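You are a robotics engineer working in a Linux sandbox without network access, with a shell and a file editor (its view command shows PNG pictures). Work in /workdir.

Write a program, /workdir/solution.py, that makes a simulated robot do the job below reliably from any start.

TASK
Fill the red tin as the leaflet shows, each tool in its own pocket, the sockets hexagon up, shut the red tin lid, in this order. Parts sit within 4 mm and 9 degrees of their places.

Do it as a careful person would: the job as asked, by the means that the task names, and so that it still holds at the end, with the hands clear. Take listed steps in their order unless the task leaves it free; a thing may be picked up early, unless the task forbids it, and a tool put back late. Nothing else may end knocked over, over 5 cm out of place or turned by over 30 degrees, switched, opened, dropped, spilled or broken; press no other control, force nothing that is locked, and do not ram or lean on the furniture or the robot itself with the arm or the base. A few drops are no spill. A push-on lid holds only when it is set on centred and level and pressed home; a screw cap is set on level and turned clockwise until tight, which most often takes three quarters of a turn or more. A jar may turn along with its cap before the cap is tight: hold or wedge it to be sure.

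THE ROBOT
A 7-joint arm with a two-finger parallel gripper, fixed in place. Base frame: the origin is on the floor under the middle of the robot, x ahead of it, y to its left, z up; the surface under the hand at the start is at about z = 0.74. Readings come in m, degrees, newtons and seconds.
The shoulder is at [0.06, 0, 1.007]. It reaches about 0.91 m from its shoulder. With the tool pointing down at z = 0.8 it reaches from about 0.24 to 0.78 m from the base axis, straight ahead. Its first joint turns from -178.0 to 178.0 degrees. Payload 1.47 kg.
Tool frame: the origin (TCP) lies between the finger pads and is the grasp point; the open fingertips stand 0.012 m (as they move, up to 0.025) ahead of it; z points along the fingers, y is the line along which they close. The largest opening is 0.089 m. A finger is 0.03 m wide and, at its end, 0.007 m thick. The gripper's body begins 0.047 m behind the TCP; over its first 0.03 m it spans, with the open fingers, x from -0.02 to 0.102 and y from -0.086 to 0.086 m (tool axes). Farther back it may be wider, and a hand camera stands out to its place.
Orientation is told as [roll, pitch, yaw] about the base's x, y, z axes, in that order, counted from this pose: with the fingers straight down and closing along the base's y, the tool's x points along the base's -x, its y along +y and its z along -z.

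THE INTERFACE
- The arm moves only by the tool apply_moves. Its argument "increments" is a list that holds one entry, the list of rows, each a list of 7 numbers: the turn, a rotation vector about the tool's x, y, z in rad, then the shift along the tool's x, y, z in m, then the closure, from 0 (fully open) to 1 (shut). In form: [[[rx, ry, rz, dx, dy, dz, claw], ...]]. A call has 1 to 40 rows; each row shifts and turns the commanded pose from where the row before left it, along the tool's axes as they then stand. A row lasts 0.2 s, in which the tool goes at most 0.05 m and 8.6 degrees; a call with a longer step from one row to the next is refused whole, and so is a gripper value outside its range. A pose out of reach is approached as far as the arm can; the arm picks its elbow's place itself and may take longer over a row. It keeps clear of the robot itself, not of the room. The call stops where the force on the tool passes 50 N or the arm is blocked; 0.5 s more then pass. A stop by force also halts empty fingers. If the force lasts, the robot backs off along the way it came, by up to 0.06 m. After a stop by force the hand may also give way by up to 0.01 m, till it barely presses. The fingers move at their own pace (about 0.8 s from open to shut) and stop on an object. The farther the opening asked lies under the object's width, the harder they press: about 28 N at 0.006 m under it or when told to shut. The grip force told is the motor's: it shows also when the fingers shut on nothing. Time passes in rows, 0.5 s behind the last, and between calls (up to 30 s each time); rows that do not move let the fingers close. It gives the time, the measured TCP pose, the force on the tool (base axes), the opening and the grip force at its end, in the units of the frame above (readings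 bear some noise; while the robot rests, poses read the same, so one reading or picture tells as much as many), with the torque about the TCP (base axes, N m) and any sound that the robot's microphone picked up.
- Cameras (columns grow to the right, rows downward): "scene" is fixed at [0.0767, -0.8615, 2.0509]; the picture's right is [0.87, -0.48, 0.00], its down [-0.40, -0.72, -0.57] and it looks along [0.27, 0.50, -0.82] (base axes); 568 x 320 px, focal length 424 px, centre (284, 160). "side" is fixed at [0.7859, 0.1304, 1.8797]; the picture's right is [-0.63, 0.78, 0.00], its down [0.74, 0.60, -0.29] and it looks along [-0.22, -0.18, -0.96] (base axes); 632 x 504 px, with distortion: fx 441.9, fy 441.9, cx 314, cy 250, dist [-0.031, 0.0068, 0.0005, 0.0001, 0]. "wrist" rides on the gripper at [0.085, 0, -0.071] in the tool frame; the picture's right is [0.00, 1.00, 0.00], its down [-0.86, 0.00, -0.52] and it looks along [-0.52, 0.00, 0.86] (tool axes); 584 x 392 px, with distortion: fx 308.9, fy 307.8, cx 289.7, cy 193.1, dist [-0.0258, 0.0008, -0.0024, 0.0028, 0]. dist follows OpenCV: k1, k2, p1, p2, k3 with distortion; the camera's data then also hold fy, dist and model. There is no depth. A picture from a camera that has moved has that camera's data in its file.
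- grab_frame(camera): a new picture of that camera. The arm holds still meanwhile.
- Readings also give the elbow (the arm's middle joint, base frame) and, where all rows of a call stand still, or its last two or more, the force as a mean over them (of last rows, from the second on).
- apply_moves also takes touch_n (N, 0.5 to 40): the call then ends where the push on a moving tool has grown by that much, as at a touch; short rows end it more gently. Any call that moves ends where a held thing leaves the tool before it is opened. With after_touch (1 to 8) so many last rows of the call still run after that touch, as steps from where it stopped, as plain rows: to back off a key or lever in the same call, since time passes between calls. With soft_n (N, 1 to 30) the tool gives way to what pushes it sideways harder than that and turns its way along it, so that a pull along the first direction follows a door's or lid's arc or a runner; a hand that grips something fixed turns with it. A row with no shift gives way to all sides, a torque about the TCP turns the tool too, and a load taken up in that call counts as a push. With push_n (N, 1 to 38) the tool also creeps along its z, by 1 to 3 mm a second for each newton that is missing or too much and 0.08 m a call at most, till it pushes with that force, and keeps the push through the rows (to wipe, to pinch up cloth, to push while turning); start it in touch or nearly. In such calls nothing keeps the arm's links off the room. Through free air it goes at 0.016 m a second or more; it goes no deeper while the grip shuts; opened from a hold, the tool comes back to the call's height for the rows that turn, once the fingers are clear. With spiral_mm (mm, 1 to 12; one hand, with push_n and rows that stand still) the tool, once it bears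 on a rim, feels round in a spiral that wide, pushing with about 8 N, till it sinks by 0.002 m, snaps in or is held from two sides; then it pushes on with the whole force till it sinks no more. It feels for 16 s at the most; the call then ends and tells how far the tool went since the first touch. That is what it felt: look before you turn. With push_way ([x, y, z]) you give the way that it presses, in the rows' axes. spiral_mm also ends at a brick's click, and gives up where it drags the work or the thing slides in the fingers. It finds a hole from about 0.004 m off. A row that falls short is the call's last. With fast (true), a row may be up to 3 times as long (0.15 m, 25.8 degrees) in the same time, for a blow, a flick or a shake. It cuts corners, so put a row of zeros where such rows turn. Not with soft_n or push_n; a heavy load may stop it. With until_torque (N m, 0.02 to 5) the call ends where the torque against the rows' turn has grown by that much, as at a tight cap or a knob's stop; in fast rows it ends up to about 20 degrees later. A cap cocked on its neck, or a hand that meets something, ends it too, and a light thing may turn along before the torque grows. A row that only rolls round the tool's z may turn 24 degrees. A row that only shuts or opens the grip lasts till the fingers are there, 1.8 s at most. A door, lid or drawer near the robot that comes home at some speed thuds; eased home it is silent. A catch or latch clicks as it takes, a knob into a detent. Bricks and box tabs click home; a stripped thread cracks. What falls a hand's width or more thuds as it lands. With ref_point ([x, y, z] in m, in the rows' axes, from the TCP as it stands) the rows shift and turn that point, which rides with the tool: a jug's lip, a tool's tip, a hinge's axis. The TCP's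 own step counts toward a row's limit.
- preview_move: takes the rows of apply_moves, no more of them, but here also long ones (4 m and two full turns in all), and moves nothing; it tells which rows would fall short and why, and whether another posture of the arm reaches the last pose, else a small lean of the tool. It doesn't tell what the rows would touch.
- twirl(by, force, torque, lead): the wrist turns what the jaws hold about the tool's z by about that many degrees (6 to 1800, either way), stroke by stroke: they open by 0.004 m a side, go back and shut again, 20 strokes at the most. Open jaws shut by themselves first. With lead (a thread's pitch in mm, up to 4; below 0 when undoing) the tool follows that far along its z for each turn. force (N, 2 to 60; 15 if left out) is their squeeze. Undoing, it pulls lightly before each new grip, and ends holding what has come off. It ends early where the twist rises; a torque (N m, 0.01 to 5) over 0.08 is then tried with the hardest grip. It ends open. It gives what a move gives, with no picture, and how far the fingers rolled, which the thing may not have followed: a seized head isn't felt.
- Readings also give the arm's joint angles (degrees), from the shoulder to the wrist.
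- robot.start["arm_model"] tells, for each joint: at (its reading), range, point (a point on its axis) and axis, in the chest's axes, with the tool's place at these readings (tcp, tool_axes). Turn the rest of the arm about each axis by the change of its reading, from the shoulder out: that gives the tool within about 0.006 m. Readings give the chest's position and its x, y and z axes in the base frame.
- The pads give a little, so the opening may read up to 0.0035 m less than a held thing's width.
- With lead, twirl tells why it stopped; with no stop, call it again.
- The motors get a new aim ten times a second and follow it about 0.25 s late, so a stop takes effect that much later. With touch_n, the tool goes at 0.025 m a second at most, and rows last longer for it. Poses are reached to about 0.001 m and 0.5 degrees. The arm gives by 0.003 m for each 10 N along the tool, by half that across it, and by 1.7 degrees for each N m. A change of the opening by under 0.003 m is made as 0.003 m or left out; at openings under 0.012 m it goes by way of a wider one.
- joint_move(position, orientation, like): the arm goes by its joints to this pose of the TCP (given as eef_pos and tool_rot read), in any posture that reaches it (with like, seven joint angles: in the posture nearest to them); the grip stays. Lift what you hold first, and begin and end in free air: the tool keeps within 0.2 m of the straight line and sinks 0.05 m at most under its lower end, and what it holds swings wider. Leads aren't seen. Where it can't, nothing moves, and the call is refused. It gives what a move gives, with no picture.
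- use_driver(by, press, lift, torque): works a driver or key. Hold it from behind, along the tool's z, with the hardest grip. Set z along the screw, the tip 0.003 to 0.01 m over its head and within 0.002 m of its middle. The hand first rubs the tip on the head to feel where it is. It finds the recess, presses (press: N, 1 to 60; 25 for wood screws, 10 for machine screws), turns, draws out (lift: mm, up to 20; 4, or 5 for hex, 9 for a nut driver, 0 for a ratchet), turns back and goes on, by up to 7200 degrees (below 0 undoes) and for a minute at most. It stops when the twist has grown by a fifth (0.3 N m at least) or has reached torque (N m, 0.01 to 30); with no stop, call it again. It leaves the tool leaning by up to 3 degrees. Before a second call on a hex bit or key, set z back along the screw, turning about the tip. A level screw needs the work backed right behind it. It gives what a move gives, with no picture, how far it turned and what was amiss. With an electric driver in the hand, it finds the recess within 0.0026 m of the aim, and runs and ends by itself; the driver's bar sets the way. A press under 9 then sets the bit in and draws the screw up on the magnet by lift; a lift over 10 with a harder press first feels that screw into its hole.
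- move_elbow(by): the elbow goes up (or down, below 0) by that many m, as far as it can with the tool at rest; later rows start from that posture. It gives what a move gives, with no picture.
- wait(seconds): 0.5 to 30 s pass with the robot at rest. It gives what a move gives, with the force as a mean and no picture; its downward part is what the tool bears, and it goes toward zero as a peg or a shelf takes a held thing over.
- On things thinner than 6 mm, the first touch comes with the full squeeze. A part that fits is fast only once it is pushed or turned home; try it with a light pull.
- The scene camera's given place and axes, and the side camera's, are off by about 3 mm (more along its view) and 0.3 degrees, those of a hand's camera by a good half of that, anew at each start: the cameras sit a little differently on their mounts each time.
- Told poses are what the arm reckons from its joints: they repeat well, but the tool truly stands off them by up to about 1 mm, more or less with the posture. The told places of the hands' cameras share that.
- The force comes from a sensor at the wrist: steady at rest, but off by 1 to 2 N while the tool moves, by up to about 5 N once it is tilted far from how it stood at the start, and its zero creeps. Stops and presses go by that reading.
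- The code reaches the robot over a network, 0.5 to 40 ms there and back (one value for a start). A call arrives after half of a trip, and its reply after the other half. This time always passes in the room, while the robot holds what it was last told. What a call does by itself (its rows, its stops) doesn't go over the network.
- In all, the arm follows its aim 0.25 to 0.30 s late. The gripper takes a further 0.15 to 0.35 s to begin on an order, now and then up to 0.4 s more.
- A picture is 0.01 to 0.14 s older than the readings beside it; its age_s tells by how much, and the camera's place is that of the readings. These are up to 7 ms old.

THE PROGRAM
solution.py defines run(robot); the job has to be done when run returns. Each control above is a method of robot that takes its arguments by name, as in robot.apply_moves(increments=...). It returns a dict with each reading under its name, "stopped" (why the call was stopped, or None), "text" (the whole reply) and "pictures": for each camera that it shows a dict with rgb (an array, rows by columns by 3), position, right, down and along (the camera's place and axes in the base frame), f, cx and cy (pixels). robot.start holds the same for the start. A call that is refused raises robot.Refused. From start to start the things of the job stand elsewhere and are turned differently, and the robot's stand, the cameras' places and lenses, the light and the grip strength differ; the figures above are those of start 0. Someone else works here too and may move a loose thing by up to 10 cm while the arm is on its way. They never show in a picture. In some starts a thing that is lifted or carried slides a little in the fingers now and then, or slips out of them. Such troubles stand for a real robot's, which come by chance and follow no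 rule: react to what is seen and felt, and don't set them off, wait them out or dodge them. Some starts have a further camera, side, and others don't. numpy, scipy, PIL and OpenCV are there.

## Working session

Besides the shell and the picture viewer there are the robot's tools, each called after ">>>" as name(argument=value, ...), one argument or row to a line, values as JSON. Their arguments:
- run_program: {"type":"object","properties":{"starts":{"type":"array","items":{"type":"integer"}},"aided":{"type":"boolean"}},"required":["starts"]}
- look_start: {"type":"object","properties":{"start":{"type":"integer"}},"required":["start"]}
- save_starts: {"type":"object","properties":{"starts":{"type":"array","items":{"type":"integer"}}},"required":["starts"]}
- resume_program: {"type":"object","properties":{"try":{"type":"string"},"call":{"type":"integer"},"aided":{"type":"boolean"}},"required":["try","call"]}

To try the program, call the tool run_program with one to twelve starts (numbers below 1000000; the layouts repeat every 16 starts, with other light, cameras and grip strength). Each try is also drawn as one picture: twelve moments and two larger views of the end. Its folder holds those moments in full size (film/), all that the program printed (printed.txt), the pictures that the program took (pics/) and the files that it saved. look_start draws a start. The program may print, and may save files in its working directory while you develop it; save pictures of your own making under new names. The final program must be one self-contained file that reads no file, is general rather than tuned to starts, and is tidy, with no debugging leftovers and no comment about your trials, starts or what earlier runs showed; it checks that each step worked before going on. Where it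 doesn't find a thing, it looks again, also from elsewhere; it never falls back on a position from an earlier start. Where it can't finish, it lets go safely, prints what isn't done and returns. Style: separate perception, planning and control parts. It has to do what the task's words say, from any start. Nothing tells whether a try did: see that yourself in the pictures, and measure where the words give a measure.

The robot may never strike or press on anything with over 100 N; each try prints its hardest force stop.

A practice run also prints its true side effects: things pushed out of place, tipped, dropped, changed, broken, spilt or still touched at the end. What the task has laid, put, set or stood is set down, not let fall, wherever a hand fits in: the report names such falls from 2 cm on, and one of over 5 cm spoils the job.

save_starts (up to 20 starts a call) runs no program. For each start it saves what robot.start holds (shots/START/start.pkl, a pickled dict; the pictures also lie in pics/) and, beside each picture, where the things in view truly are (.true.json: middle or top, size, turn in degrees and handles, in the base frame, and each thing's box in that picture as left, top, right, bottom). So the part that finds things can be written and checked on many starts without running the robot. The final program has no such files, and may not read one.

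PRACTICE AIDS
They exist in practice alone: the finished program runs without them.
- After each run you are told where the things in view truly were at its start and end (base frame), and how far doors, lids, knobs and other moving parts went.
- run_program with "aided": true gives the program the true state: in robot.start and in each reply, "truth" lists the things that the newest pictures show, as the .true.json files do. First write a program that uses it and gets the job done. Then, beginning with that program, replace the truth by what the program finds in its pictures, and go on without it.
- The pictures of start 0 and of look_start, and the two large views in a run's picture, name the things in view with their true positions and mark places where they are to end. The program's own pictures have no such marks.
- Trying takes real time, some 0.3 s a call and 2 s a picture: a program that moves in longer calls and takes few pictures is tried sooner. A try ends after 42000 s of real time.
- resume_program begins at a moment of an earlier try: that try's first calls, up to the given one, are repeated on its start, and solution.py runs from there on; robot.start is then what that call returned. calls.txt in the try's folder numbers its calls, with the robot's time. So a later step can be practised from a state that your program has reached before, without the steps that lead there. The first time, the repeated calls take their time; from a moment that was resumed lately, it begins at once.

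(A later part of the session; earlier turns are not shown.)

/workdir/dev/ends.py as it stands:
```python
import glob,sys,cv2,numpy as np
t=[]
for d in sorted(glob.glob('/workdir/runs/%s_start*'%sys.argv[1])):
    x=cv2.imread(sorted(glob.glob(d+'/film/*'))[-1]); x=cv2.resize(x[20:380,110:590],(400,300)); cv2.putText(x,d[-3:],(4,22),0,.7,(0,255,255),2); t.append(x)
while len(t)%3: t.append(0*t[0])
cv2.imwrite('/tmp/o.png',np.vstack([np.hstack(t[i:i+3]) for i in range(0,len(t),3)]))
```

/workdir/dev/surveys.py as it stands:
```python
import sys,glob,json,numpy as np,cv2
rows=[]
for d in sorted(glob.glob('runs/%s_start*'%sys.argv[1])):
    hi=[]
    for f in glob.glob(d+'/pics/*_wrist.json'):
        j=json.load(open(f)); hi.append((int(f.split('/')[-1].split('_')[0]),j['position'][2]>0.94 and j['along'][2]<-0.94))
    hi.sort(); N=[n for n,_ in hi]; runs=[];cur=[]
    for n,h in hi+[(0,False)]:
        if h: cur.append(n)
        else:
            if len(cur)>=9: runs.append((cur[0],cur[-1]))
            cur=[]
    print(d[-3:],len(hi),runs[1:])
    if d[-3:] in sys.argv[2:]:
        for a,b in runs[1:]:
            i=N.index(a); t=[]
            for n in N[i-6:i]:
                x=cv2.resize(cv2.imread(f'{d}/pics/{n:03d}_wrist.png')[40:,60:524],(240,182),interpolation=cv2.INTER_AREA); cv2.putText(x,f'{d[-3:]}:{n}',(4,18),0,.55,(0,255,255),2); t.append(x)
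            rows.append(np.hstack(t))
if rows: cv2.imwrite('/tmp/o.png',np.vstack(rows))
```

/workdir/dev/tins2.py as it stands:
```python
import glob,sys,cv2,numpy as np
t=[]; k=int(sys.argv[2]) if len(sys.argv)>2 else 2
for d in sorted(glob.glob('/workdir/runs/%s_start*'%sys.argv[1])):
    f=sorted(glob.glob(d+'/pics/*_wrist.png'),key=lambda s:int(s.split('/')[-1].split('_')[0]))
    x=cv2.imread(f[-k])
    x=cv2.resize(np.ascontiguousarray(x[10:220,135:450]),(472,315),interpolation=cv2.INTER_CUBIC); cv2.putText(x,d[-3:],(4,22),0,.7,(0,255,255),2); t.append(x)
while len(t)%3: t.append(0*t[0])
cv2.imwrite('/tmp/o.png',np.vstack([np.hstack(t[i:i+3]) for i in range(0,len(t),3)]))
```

View /tmp/o.png

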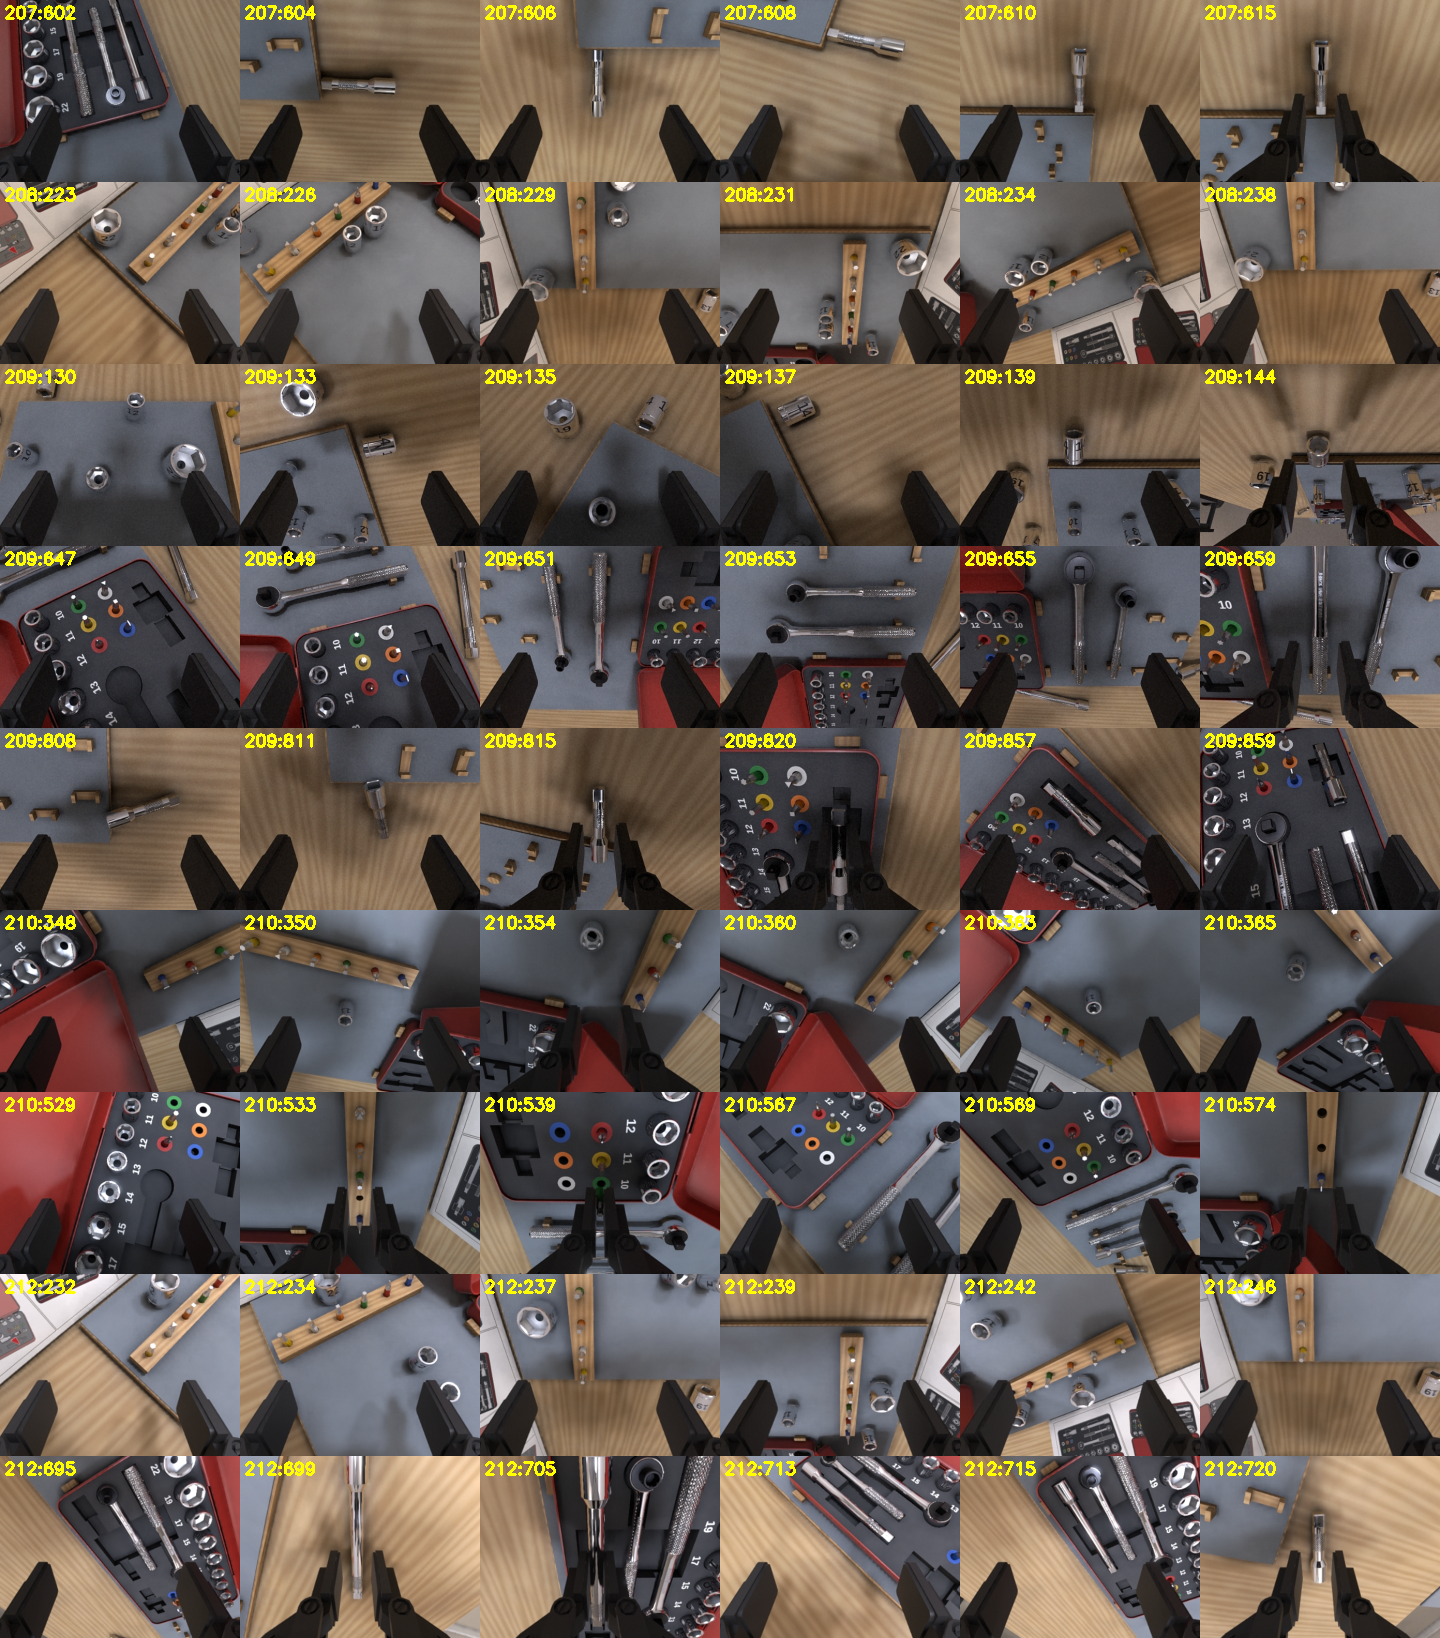

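>>> run_program(
  starts=[214,215,216,217,218,219,220,222],
)

```text
start 214: the program ran to its end; ended at 1363 s after 716 calls; force stops 0; side effects: none; picture: runs/048_start214/film.png
truly, at the start (base frame, m): twenty-two millimetre chrome socket middle [0.748, 0.286, 0.767], turned 51.0 degrees; nineteen millimetre chrome socket middle [0.533, 0.232, 0.767], turned -72.0 degrees; seventeen millimetre chrome socket middle [0.42, 0.168, 0.755], turned -32.0 degrees; fifteen millimetre chrome socket middle [0.594, 0.168, 0.767], turned -82.0 degrees; fourteen millimetre chrome socket middle [0.471, 0.301, 0.767], turned 33.0 degrees; thirteen millimetre chrome socket middle [0.52, 0.344, 0.755], turned -50.0 degrees; twelve millimetre chrome socket middle [0.658, 0.201, 0.767], turned 88.0 degrees; eleven millimetre chrome socket middle [0.731, 0.182, 0.767], turned 117.0 degrees; ten millimetre chrome socket middle [0.434, 0.258, 0.755], turned 83.0 degrees; red cross bit middle [0.692, 0.183, 0.769], turned -90.0 degrees; yellow hex bit middle [0.692, 0.303, 0.769], turned -90.0 degrees; blue flat bit middle [0.692, 0.153, 0.769], turned -90.0 degrees; large knurled ratchet middle [0.581, -0.232, 0.771], turned 0.0 degrees; small knurled ratchet middle [0.569, -0.284, 0.772], turned 0.0 degrees; long chrome extension middle [0.567, -0.327, 0.765], turned 0.0 degrees; short chrome extension middle [0.403, -0.336, 0.747], turned -107.0 degrees
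truly, at the end (base frame, m): twenty-two millimetre chrome socket middle [0.613, 0.088, 0.772], turned 65.0 degrees; nineteen millimetre chrome socket middle [0.613, 0.05, 0.772], turned -73.0 degrees; seventeen millimetre chrome socket middle [0.612, 0.016, 0.772], turned -32.0 degrees; fifteen millimetre chrome socket middle [0.613, -0.017, 0.772], turned -82.0 degrees; fourteen millimetre chrome socket middle [0.612, -0.048, 0.772], turned 35.0 degrees; thirteen millimetre chrome socket middle [0.613, -0.077, 0.772], turned -50.0 degrees; twelve millimetre chrome socket middle [0.613, -0.105, 0.772], turned 178.0 degrees; eleven millimetre chrome socket middle [0.612, -0.132, 0.772], turned 72.0 degrees; ten millimetre chrome socket middle [0.613, -0.159, 0.772], turned 83.0 degrees; large knurled ratchet middle [0.569, 0.011, 0.775], turned -90.0 degrees; small knurled ratchet middle [0.535, 0.031, 0.776], turned 90.0 degrees; long chrome extension middle [0.502, 0.028, 0.769], turned -90.0 degrees; short chrome extension middle [0.504, -0.112, 0.769], turned -90.0 degrees; red tin lid middle [0.555, -0.032, 0.791], turned to -0.0 degrees (shut 0.0, open 130.0); red tin middle [0.555, -0.032, 0.762], turned -90.0 degrees; grey work board middle [0.617, -0.032, 0.752], turned -90.0 degrees
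truly, parts that move: red tin lid turns from 0 (shut) to 130 (open) degrees: 130 at the start, -0 to 130 on the way, -0 at the end

start 215: the program ran to its end; ended at 1285 s after 674 calls; force stops 0; side effects: none; picture: runs/048_start215/film.png
truly, at the start (base frame, m): twenty-two millimetre chrome socket middle [0.612, 0.208, 0.767], turned -54.0 degrees; nineteen millimetre chrome socket middle [0.538, 0.21, 0.767], turned 92.0 degrees; seventeen millimetre chrome socket middle [0.552, 0.266, 0.767], turned 83.0 degrees; fifteen millimetre chrome socket middle [0.749, 0.083, 0.767], turned 15.0 degrees; fourteen millimetre chrome socket middle [0.446, 0.283, 0.755], turned -30.0 degrees; thirteen millimetre chrome socket middle [0.434, -0.031, 0.755], turned 144.0 degrees; twelve millimetre chrome socket middle [0.75, 0.173, 0.767], turned 23.0 degrees; eleven millimetre chrome socket middle [0.583, 0.096, 0.767], turned -32.0 degrees; ten millimetre chrome socket middle [0.484, 0.3, 0.755], turned -120.0 degrees; red cross bit middle [0.692, 0.133, 0.769], turned -90.0 degrees; yellow hex bit middle [0.692, 0.253, 0.769], turned -90.0 degrees; green star bit middle [0.692, 0.163, 0.769], turned -90.0 degrees; blue flat bit middle [0.692, 0.103, 0.769], turned -90.0 degrees; orange square bit middle [0.692, 0.193, 0.769], turned -90.0 degrees; white triangle bit middle [0.692, 0.223, 0.769], turned -90.0 degrees; large knurled ratchet middle [0.581, -0.282, 0.771], turned 0.0 degrees
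truly, at the end (base frame, m): twenty-two millimetre chrome socket middle [0.613, 0.038, 0.772], turned -54.0 degrees; nineteen millimetre chrome socket middle [0.614, 0.0, 0.772], turned 94.0 degrees; seventeen millimetre chrome socket middle [0.613, -0.035, 0.772], turned 82.0 degrees; fifteen millimetre chrome socket middle [0.613, -0.067, 0.772], turned 15.0 degrees; fourteen millimetre chrome socket middle [0.613, -0.097, 0.772], turned 15.0 degrees; thirteen millimetre chrome socket middle [0.613, -0.127, 0.772], turned 144.0 degrees; twelve millimetre chrome socket middle [0.613, -0.154, 0.772], turned 38.0 degrees; eleven millimetre chrome socket middle [0.613, -0.181, 0.772], turned -62.0 degrees; ten millimetre chrome socket middle [0.612, -0.208, 0.772], turned -120.0 degrees; red cross bit middle [0.571, -0.159, 0.774], turned -90.0 degrees; yellow hex bit middle [0.571, -0.183, 0.774], turned -90.0 degrees; green star bit middle [0.571, -0.207, 0.774], turned -89.0 degrees; blue flat bit middle [0.539, -0.16, 0.774], turned -90.0 degrees; orange square bit middle [0.539, -0.184, 0.774], turned -90.0 degrees; white triangle bit middle [0.539, -0.208, 0.774], turned -90.0 degrees; large knurled ratchet middle [0.57, -0.039, 0.775], turned -90.0 degrees

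start 216: the program ran to its end; ended at 1251 s after 635 calls; force stops 0; side effects: none; picture: runs/048_start216/film.png
truly, at the start (base frame, m): twenty-two millimetre chrome socket middle [0.653, 0.114, 0.767], turned -158.0 degrees; nineteen millimetre chrome socket middle [0.421, -0.292, 0.755], turned 82.0 degrees; seventeen millimetre chrome socket middle [0.408, -0.117, 0.755], turned 29.0 degrees; fifteen millimetre chrome socket middle [0.619, -0.023, 0.767], turned -90.0 degrees; fourteen millimetre chrome socket middle [0.491, 0.153, 0.755], turned 25.0 degrees; thirteen millimetre chrome socket middle [0.443, -0.227, 0.755], turned -55.0 degrees; twelve millimetre chrome socket middle [0.734, 0.004, 0.767], turned 149.0 degrees; eleven millimetre chrome socket middle [0.58, -0.049, 0.767], turned -176.0 degrees; ten millimetre chrome socket middle [0.499, 0.035, 0.767], turned -90.0 degrees; red cross bit middle [0.692, -0.017, 0.769], turned -90.0 degrees; yellow hex bit middle [0.692, 0.103, 0.769], turned -90.0 degrees; green star bit middle [0.692, 0.013, 0.769], turned -90.0 degrees; blue flat bit middle [0.692, -0.047, 0.769], turned -90.0 degrees; orange square bit middle [0.692, 0.043, 0.769], turned -90.0 degrees; white triangle bit middle [0.692, 0.073, 0.769], turned -90.0 degrees; large knurled ratchet middle [0.607, -0.412, 0.766], turned -2.0 degrees
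truly, at the end (base frame, m): twenty-two millimetre chrome socket middle [0.613, -0.112, 0.772], turned -113.0 degrees; nineteen millimetre chrome socket middle [0.613, -0.149, 0.772], turned 82.0 degrees; seventeen millimetre chrome socket middle [0.612, -0.185, 0.772], turned 29.0 degrees; fifteen millimetre chrome socket middle [0.612, -0.217, 0.772], turned -60.0 degrees; fourteen millimetre chrome socket middle [0.612, -0.247, 0.772], turned 25.0 degrees; thirteen millimetre chrome socket middle [0.613, -0.276, 0.772], turned -56.0 degrees; twelve millimetre chrome socket middle [0.613, -0.304, 0.772], turned 164.0 degrees; eleven millimetre chrome socket middle [0.612, -0.332, 0.772], turned 169.0 degrees; ten millimetre chrome socket middle [0.612, -0.358, 0.772], turned -90.0 degrees; yellow hex bit middle [0.571, -0.334, 0.774], turned -89.0 degrees; large knurled ratchet middle [0.569, -0.188, 0.775], turned -90.0 degrees; small knurled ratchet middle [0.535, -0.168, 0.776], turned 90.0 degrees; long chrome extension middle [0.503, -0.171, 0.769], turned -90.0 degrees; short chrome extension middle [0.504, -0.311, 0.769], turned -90.0 degrees; red tin lid middle [0.554, -0.232, 0.791], turned to -0.0 degrees (shut 0.0, open 130.0); red tin middle [0.555, -0.232, 0.762], turned -90.0 degrees
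truly, parts that move: red tin lid turns from 0 (shut) to 130 (open) degrees: 130 at the start, -0 to 130 on the way, -0 at the end

start 217: the program ran to its end; ended at 1343 s after 701 calls; force stops 0; side effects: none; picture: runs/048_start217/film.png
truly, at the start (base frame, m): twenty-two millimetre chrome socket middle [0.726, 0.247, 0.755], turned 123.0 degrees; nineteen millimetre chrome socket middle [0.534, 0.144, 0.767], turned -84.0 degrees; seventeen millimetre chrome socket middle [0.559, 0.193, 0.767], turned -90.0 degrees; fifteen millimetre chrome socket middle [0.626, 0.039, 0.767], turned -102.0 degrees; fourteen millimetre chrome socket middle [0.458, 0.249, 0.755], turned 169.0 degrees; thirteen millimetre chrome socket middle [0.411, 0.107, 0.755], turned -35.0 degrees; twelve millimetre chrome socket middle [0.583, 0.237, 0.755], turned 147.0 degrees; eleven millimetre chrome socket middle [0.661, 0.084, 0.767], turned -19.0 degrees; ten millimetre chrome socket middle [0.463, 0.286, 0.755], turned -146.0 degrees; red cross bit middle [0.692, 0.083, 0.769], turned -90.0 degrees; yellow hex bit middle [0.692, 0.203, 0.769], turned -90.0 degrees; green star bit middle [0.692, 0.113, 0.769], turned -90.0 degrees; blue flat bit middle [0.692, 0.053, 0.769], turned -90.0 degrees; orange square bit middle [0.692, 0.143, 0.769], turned -90.0 degrees; white triangle bit middle [0.692, 0.173, 0.769], turned -90.0 degrees; large knurled ratchet middle [0.581, -0.332, 0.771], turned 0.0 degrees
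truly, at the end (base frame, m): twenty-two millimetre chrome socket middle [0.613, -0.012, 0.772], turned 123.0 degrees; nineteen millimetre chrome socket middle [0.614, -0.05, 0.772], turned -82.0 degrees; seventeen millimetre chrome socket middle [0.613, -0.085, 0.772], turned -90.0 degrees; fifteen millimetre chrome socket middle [0.612, -0.117, 0.772], turned -117.0 degrees; fourteen millimetre chrome socket middle [0.612, -0.147, 0.772], turned 169.0 degrees; thirteen millimetre chrome socket middle [0.614, -0.176, 0.772], turned -35.0 degrees; twelve millimetre chrome socket middle [0.612, -0.205, 0.772], turned 146.0 degrees; eleven millimetre chrome socket middle [0.612, -0.232, 0.772], turned -94.0 degrees; ten millimetre chrome socket middle [0.613, -0.258, 0.772], turned -162.0 degrees; large knurled ratchet middle [0.569, -0.088, 0.775], turned -90.0 degrees; small knurled ratchet middle [0.535, -0.069, 0.776], turned 90.0 degrees; long chrome extension middle [0.504, -0.072, 0.769], turned -90.0 degrees; short chrome extension middle [0.504, -0.212, 0.769], turned -89.0 degrees; red tin lid middle [0.555, -0.132, 0.791], turned to -0.0 degrees (shut 0.0, open 130.0); red tin middle [0.555, -0.132, 0.762], turned -90.0 degrees; grey work board middle [0.617, -0.132, 0.752], turned -90.0 degrees
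truly, parts that move: red tin lid turns from 0 (shut) to 130 (open) degrees: 130 at the start, -0 to 130 on the way, -0 at the end

start 218: the program ran to its end; ended at 1267 s after 657 calls; force stops 0; side effects: none; picture: runs/048_start218/film.png
truly, at the start (base frame, m): twenty-two millimetre chrome socket middle [0.782, 0.161, 0.767], turned 140.0 degrees; nineteen millimetre chrome socket middle [0.508, 0.071, 0.767], turned 72.0 degrees; seventeen millimetre chrome socket middle [0.609, 0.193, 0.767], turned -90.0 degrees; fifteen millimetre chrome socket middle [0.786, 0.077, 0.767], turned -44.0 degrees; fourteen millimetre chrome socket middle [0.547, 0.241, 0.755], turned 107.0 degrees; thirteen millimetre chrome socket middle [0.597, 0.043, 0.767], turned 118.0 degrees; twelve millimetre chrome socket middle [0.707, 0.165, 0.767], turned 88.0 degrees; eleven millimetre chrome socket middle [0.62, 0.084, 0.767], turned 5.0 degrees; ten millimetre chrome socket middle [0.476, 0.133, 0.755], turned -29.0 degrees; yellow hex bit middle [0.742, 0.203, 0.769], turned -90.0 degrees; green star bit middle [0.742, 0.113, 0.769], turned -90.0 degrees; blue flat bit middle [0.742, 0.053, 0.769], turned -90.0 degrees; orange square bit middle [0.742, 0.143, 0.769], turned -90.0 degrees; white triangle bit middle [0.742, 0.173, 0.769], turned -90.0 degrees; large knurled ratchet middle [0.631, -0.332, 0.771], turned 0.0 degrees; small knurled ratchet middle [0.619, -0.384, 0.772], turned 0.0 degrees
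truly, at the end (base frame, m): twenty-two millimetre chrome socket middle [0.663, -0.012, 0.772], turned 140.0 degrees; nineteen millimetre chrome socket middle [0.663, -0.049, 0.772], turned 72.0 degrees; seventeen millimetre chrome socket middle [0.663, -0.085, 0.772], turned -90.0 degrees; fifteen millimetre chrome socket middle [0.663, -0.117, 0.772], turned -74.0 degrees; fourteen millimetre chrome socket middle [0.663, -0.147, 0.772], turned 107.0 degrees; thirteen millimetre chrome socket middle [0.663, -0.176, 0.772], turned 118.0 degrees; twelve millimetre chrome socket middle [0.663, -0.205, 0.772], turned 179.0 degrees; eleven millimetre chrome socket middle [0.662, -0.232, 0.772], turned 4.0 degrees; large knurled ratchet middle [0.62, -0.088, 0.775], turned -90.0 degrees; small knurled ratchet middle [0.585, -0.069, 0.776], turned 90.0 degrees; long chrome extension middle [0.553, -0.072, 0.769], turned -90.0 degrees; short chrome extension middle [0.552, -0.212, 0.769], turned -90.0 degrees; red tin lid middle [0.605, -0.132, 0.791], turned to -0.0 degrees (shut 0.0, open 130.0); red tin middle [0.605, -0.132, 0.762], turned -90.0 degrees; grey work board middle [0.667, -0.132, 0.752], turned -90.0 degrees
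truly, parts that move: red tin lid turns from 0 (shut) to 130 (open) degrees: 130 at the start, -0 to 130 on the way, -0 at the end

start 219: the program ran to its end; ended at 1505 s after 798 calls; force stops 0; side effects: none; picture: runs/048_start219/film.png
truly, at the start (base frame, m): twenty-two millimetre chrome socket middle [0.793, 0.207, 0.767], turned -36.0 degrees; nineteen millimetre chrome socket middle [0.509, 0.107, 0.767], turned 159.0 degrees; seventeen millimetre chrome socket middle [0.609, 0.193, 0.767], turned -90.0 degrees; fifteen millimetre chrome socket middle [0.669, 0.077, 0.767], turned -90.0 degrees; fourteen millimetre chrome socket middle [0.55, 0.249, 0.755], turned -126.0 degrees; thirteen millimetre chrome socket middle [0.598, 0.26, 0.749], turned 177.0 degrees; twelve millimetre chrome socket middle [0.682, 0.212, 0.767], turned 92.0 degrees; eleven millimetre chrome socket middle [0.804, 0.052, 0.767], turned -5.0 degrees; ten millimetre chrome socket middle [0.532, 0.164, 0.767], turned -58.0 degrees; red cross bit middle [0.742, 0.083, 0.769], turned -90.0 degrees; green star bit middle [0.742, 0.113, 0.769], turned -90.0 degrees; blue flat bit middle [0.742, 0.053, 0.769], turned -90.0 degrees; large knurled ratchet middle [0.631, -0.332, 0.771], turned 0.0 degrees; small knurled ratchet middle [0.619, -0.384, 0.772], turned 0.0 degrees; long chrome extension middle [0.485, -0.295, 0.747], turned 79.0 degrees; short chrome extension middle [0.566, -0.526, 0.747], turned 1.0 degrees
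truly, at the end (base frame, m): twenty-two millimetre chrome socket middle [0.662, -0.012, 0.772], turned -38.0 degrees; nineteen millimetre chrome socket middle [0.663, -0.05, 0.772], turned 159.0 degrees; seventeen millimetre chrome socket middle [0.663, -0.085, 0.772], turned -90.0 degrees; fifteen millimetre chrome socket middle [0.662, -0.117, 0.772], turned -90.0 degrees; fourteen millimetre chrome socket middle [0.662, -0.147, 0.772], turned -126.0 degrees; thirteen millimetre chrome socket middle [0.663, -0.176, 0.772], turned -1.0 degrees; twelve millimetre chrome socket middle [0.662, -0.204, 0.772], turned 96.0 degrees; eleven millimetre chrome socket middle [0.662, -0.233, 0.772], turned 124.0 degrees; ten millimetre chrome socket middle [0.663, -0.258, 0.772], turned -58.0 degrees; large knurled ratchet middle [0.619, -0.088, 0.775], turned -90.0 degrees; small knurled ratchet middle [0.584, -0.068, 0.776], turned 90.0 degrees; long chrome extension middle [0.553, -0.073, 0.769], turned -90.0 degrees; short chrome extension middle [0.553, -0.21, 0.769], turned -90.0 degrees; red tin lid middle [0.604, -0.132, 0.791], turned to -0.0 degrees (shut 0.0, open 130.0); red tin middle [0.605, -0.132, 0.762], turned -90.0 degrees; grey work board middle [0.667, -0.132, 0.752], turned -90.0 degrees
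truly, parts that move: red tin lid turns from 0 (shut) to 130 (open) degrees: 130 at the start, -0 to 130 on the way, -0 at the end

start 220: the program ran to its end; ended at 1227 s after 643 calls; force stops 0; side effects: none; picture: runs/048_start220/film.png
truly, at the start (base frame, m): twenty-two millimetre chrome socket middle [0.74, 0.277, 0.767], turned 140.0 degrees; nineteen millimetre chrome socket middle [0.439, 0.141, 0.759], turned 144.0 degrees; seventeen millimetre chrome socket middle [0.562, 0.268, 0.767], turned -73.0 degrees; fifteen millimetre chrome socket middle [0.632, 0.139, 0.767], turned 17.0 degrees; fourteen millimetre chrome socket middle [0.428, 0.266, 0.755], turned 169.0 degrees; thirteen millimetre chrome socket middle [0.42, 0.214, 0.755], turned -71.0 degrees; twelve millimetre chrome socket middle [0.604, 0.275, 0.767], turned -156.0 degrees; eleven millimetre chrome socket middle [0.571, 0.146, 0.767], turned 168.0 degrees; ten millimetre chrome socket middle [0.445, 0.321, 0.755], turned -65.0 degrees; red cross bit middle [0.692, 0.133, 0.769], turned -90.0 degrees; green star bit middle [0.692, 0.163, 0.769], turned -90.0 degrees; blue flat bit middle [0.692, 0.103, 0.769], turned -90.0 degrees; orange square bit middle [0.692, 0.193, 0.769], turned -90.0 degrees; large knurled ratchet middle [0.58, -0.282, 0.771], turned 0.0 degrees; small knurled ratchet middle [0.569, -0.334, 0.772], turned 0.0 degrees; long chrome extension middle [0.567, -0.377, 0.765], turned 0.0 degrees
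truly, at the end (base frame, m): twenty-two millimetre chrome socket middle [0.613, 0.037, 0.772], turned 140.0 degrees; nineteen millimetre chrome socket middle [0.613, 0.0, 0.772], turned 43.0 degrees; seventeen millimetre chrome socket middle [0.613, -0.035, 0.772], turned -14.0 degrees; fifteen millimetre chrome socket middle [0.612, -0.067, 0.772], turned 17.0 degrees; fourteen millimetre chrome socket middle [0.613, -0.097, 0.772], turned 169.0 degrees; thirteen millimetre chrome socket middle [0.613, -0.126, 0.772], turned -71.0 degrees; twelve millimetre chrome socket middle [0.614, -0.155, 0.772], turned -156.0 degrees; eleven millimetre chrome socket middle [0.613, -0.182, 0.772], turned 168.0 degrees; ten millimetre chrome socket middle [0.614, -0.208, 0.772], turned -65.0 degrees; large knurled ratchet middle [0.57, -0.039, 0.775], turned -90.0 degrees; small knurled ratchet middle [0.535, -0.018, 0.776], turned 90.0 degrees; long chrome extension middle [0.503, -0.023, 0.769], turned -90.0 degrees; short chrome extension middle [0.503, -0.161, 0.769], turned -90.0 degrees; red tin lid middle [0.555, -0.082, 0.791], turned to -0.0 degrees (shut 0.0, open 130.0); red tin middle [0.555, -0.082, 0.762], turned -90.0 degrees; grey work board middle [0.617, -0.082, 0.752], turned -90.0 degrees
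truly, parts that move: red tin lid turns from 0 (shut) to 130 (open) degrees: 130 at the start, -0 to 130 on the way, -0 at the end

start 222: the program ran to its end; ended at 1203 s after 626 calls; force stops 0; side effects: none; picture: runs/048_start222/film.png
truly, at the start (base frame, m): twenty-two millimetre chrome socket middle [0.65, 0.076, 0.767], turned 156.0 degrees; nineteen millimetre chrome socket middle [0.423, -0.025, 0.755], turned 73.0 degrees; seventeen millimetre chrome socket middle [0.459, 0.05, 0.767], turned 26.0 degrees; fifteen millimetre chrome socket middle [0.745, 0.045, 0.767], turned -85.0 degrees; fourteen millimetre chrome socket middle [0.49, 0.22, 0.755], turned -165.0 degrees; thirteen millimetre chrome socket middle [0.417, -0.071, 0.755], turned -41.0 degrees; twelve millimetre chrome socket middle [0.745, 0.114, 0.767], turned -98.0 degrees; eleven millimetre chrome socket middle [0.596, 0.037, 0.767], turned -58.0 degrees; ten millimetre chrome socket middle [0.441, 0.214, 0.755], turned 124.0 degrees; red cross bit middle [0.692, 0.033, 0.769], turned -90.0 degrees; yellow hex bit middle [0.692, 0.153, 0.769], turned -90.0 degrees; green star bit middle [0.692, 0.063, 0.769], turned -90.0 degrees; blue flat bit middle [0.692, 0.003, 0.769], turned -90.0 degrees; orange square bit middle [0.692, 0.093, 0.769], turned -90.0 degrees; white triangle bit middle [0.692, 0.123, 0.769], turned -90.0 degrees; large knurled ratchet middle [0.581, -0.382, 0.771], turned 0.0 degrees
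truly, at the end (base frame, m): twenty-two millimetre chrome socket middle [0.612, -0.061, 0.772], turned -174.0 degrees; nineteen millimetre chrome socket middle [0.613, -0.1, 0.772], turned 73.0 degrees; seventeen millimetre chrome socket middle [0.613, -0.135, 0.772], turned 26.0 degrees; fifteen millimetre chrome socket middle [0.612, -0.167, 0.772], turned -84.0 degrees; fourteen millimetre chrome socket middle [0.613, -0.197, 0.772], turned -136.0 degrees; thirteen millimetre chrome socket middle [0.613, -0.227, 0.772], turned -41.0 degrees; twelve millimetre chrome socket middle [0.612, -0.255, 0.772], turned -98.0 degrees; eleven millimetre chrome socket middle [0.613, -0.282, 0.772], turned -59.0 degrees; ten millimetre chrome socket middle [0.612, -0.308, 0.772], turned 110.0 degrees; large knurled ratchet middle [0.569, -0.138, 0.775], turned -90.0 degrees; small knurled ratchet middle [0.534, -0.118, 0.776], turned 90.0 degrees; long chrome extension middle [0.504, -0.122, 0.769], turned -90.0 degrees; short chrome extension middle [0.502, -0.261, 0.769], turned -90.0 degrees; red tin lid middle [0.554, -0.182, 0.791], turned to -0.0 degrees (shut 0.0, open 130.0); red tin middle [0.555, -0.182, 0.762], turned -90.0 degrees; grey work board middle [0.617, -0.182, 0.752], turned -90.0 degrees
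truly, parts that move: red tin lid turns from 0 (shut) to 130 (open) degrees: 130 at the start, -0 to 130 on the way, -0 at the end
```

```bash
cd /workdir; python3 dev/ends.py 048; cp /tmp/o.png /tmp/ends.png; python3 dev/tins2.py 048; cp /tmp/o.png /tmp/tins.png; python3 dev/surveys.py 048 214 215 216 217 218 219 220 222; cp /tmp/o.png /tmp/surv.png; python3 -c "
from PIL import Image
for n in ('ends','tins','surv'): print(n, Image.open('/tmp/%s.png'%n).size)"; cat src/[a-y]_*.py | cmp - solution.py && echo same
```

```text
214 197 [(242, 274)]
215 175 []
216 166 []
217 189 [(229, 267)]
218 171 []
219 206 [(333, 363)]
220 171 []
222 166 []
ends (1200, 900)
tins (1416, 945)
surv (1440, 546)
same
```

View /tmp/ends.png

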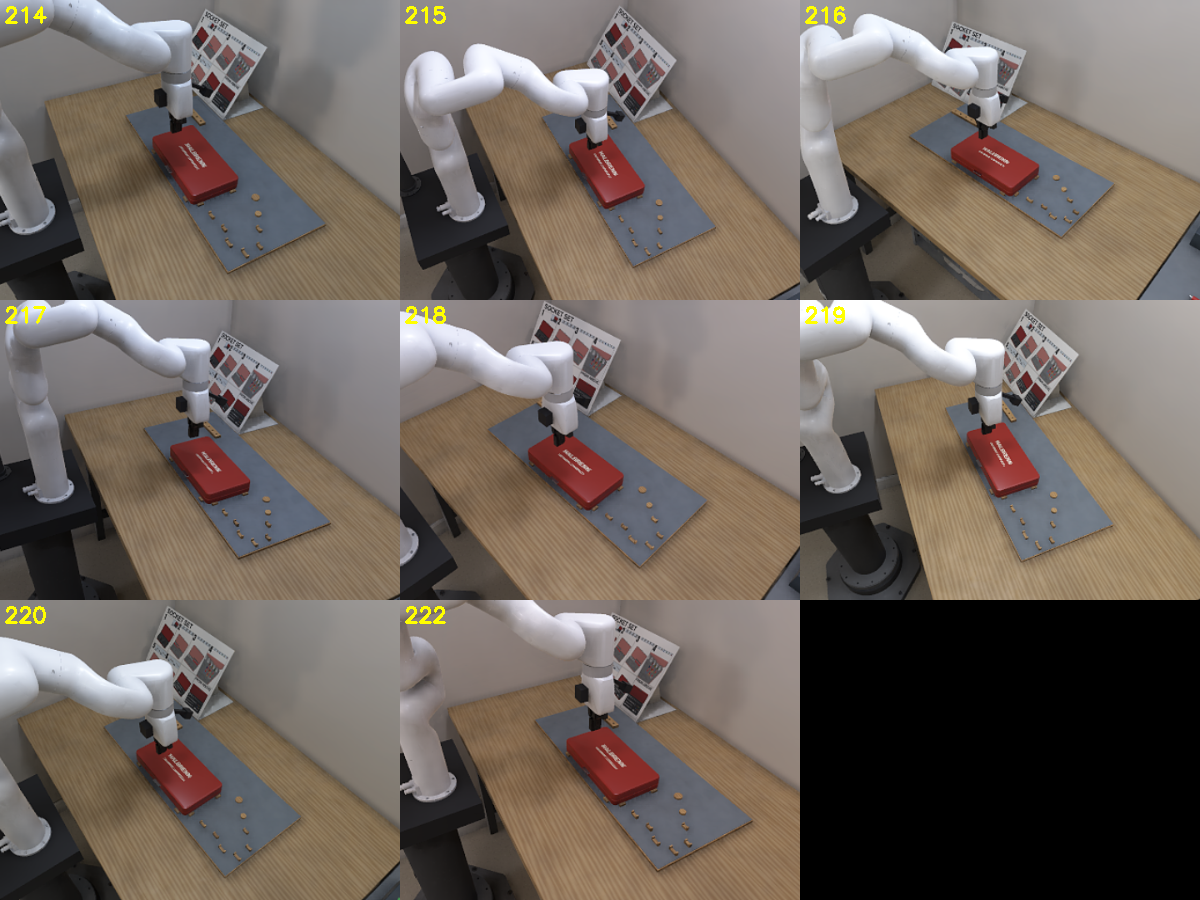

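View /tmp/tins.png

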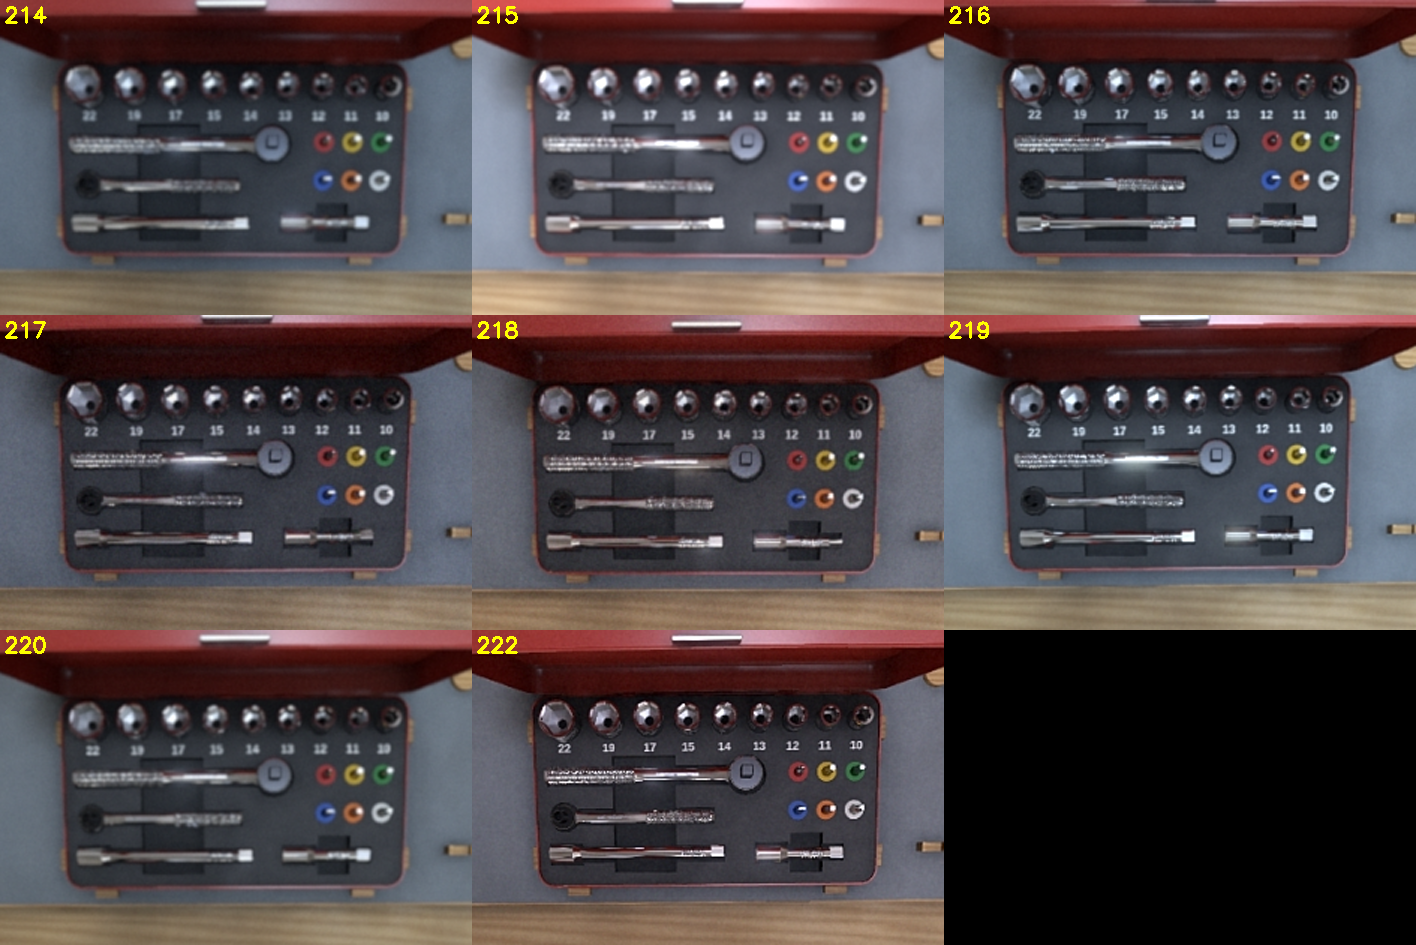

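View /tmp/surv.png

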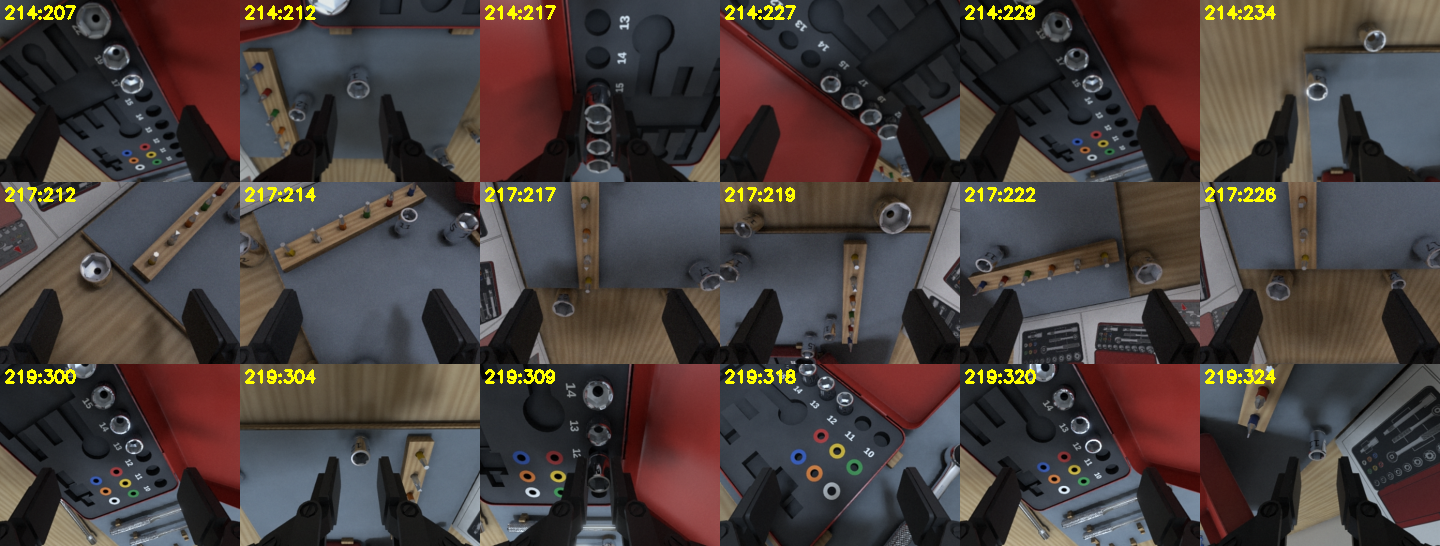

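```bash
cd /workdir; cat dev/surveys.py | head -40; d=$(ls -d */*048*214* 2>/dev/null | head -1); echo $d; find . -maxdepth 4 -name calls.txt | grep 048; for s in 214 219; do f=$(find . -maxdepth 4 -name calls.txt | grep 048 | grep $s); echo == $f; if [ $s = 214 ]; then sed -n 232,246p $f | cut -c1-220; else sed -n 322,337p $f | cut -c1-220; fi; done
```

```text
import sys,glob,json,numpy as np,cv2
rows=[]
for d in sorted(glob.glob('runs/%s_start*'%sys.argv[1])):
    hi=[]
    for f in glob.glob(d+'/pics/*_wrist.json'):
        j=json.load(open(f)); hi.append((int(f.split('/')[-1].split('_')[0]),j['position'][2]>0.94 and j['along'][2]<-0.94))
    hi.sort(); N=[n for n,_ in hi]; runs=[];cur=[]
    for n,h in hi+[(0,False)]:
        if h: cur.append(n)
        else:
            if len(cur)>=9: runs.append((cur[0],cur[-1]))
            cur=[]
    print(d[-3:],len(hi),runs[1:])
    if d[-3:] in sys.argv[2:]:
        for a,b in runs[1:]:
            i=N.index(a); t=[]
            for n in N[i-6:i]:
                x=cv2.resize(cv2.imread(f'{d}/pics/{n:03d}_wrist.png')[40:,60:524],(240,182),interpolation=cv2.INTER_AREA); cv2.putText(x,f'{d[-3:]}:{n}',(4,18),0,.55,(0,255,255),2); t.append(x)
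            rows.append(np.hstack(t))
if rows: cv2.imwrite('/tmp/o.png',np.vstack(rows))
runs/048_start214
./runs/048_start222/calls.txt
./runs/048_start219/calls.txt
./runs/048_start218/calls.txt
./runs/048_start217/calls.txt
./runs/048_start214/calls.txt
./runs/048_start220/calls.txt
./runs/048_start215/calls.txt
./runs/048_start216/calls.txt
== ./runs/048_start214/calls.txt
232 437.4 s grab_frame
233 440.2 s apply_moves
234 440.2 s grab_frame
235 442.6 s apply_moves
236 442.6 s grab_frame
237 445.0 s apply_moves
238 445.0 s grab_frame
239 464.1 s apply_moves
240 464.1 s grab_frame
241 468.8 s apply_moves
242 469.6 s joint_move
243 473.2 s apply_moves
244 473.2 s grab_frame
245 477.4 s apply_moves
246 477.4 s grab_frame
== ./runs/048_start219/calls.txt
322 611.8 s move_elbow
323 615.8 s apply_moves
324 617.5 s joint_move
325 621.2 s apply_moves
326 621.3 s grab_frame
327 623.6 s apply_moves
328 623.6 s grab_frame
329 625.0 s apply_moves
330 625.0 s grab_frame
331 631.1 s apply_moves
332 631.1 s grab_frame
333 633.6 s apply_moves
334 633.6 s grab_frame
335 637.8 s apply_moves
336 637.8 s grab_frame
337 645.0 s apply_moves
```

```bash
cd /workdir; python3 - <<'E'
import glob,cv2,numpy as np
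rows=[]
for s,a,b in (('214',229,300),('219',320,390)):
    d='runs/048_start'+s
    N=sorted(int(f.split('/')[-1].split('_')[0]) for f in glob.glob(d+'/pics/*_wrist.png'))
    N=[n for n in N if a<=n<=b][:24]
    print(s,N)
    t=[]
    for n in N:
        x=cv2.resize(cv2.imread(f'{d}/pics/{n:03d}_wrist.png'),(292,196),interpolation=cv2.INTER_AREA); cv2.putText(x,f'{s}:{n}',(4,18),0,.55,(0,255,255),2); t.append(x)
    while len(t)%6: t.append(np.zeros_like(t[0]))
    cv2.imwrite(f'/tmp/s{s}.png',np.vstack([np.hstack(t[i:i+6]) for i in range(0,len(t),6)]))
E
```

```text
214 [229, 234, 242, 245, 247, 249, 251, 254, 256, 258, 260, 262, 264, 267, 269, 271, 274, 276, 281, 283, 286, 288, 292, 294]
219 [320, 324, 333, 335, 337, 340, 342, 344, 346, 348, 350, 352, 354, 357, 359, 361, 363, 369, 371, 373, 375, 377, 379, 385]
```

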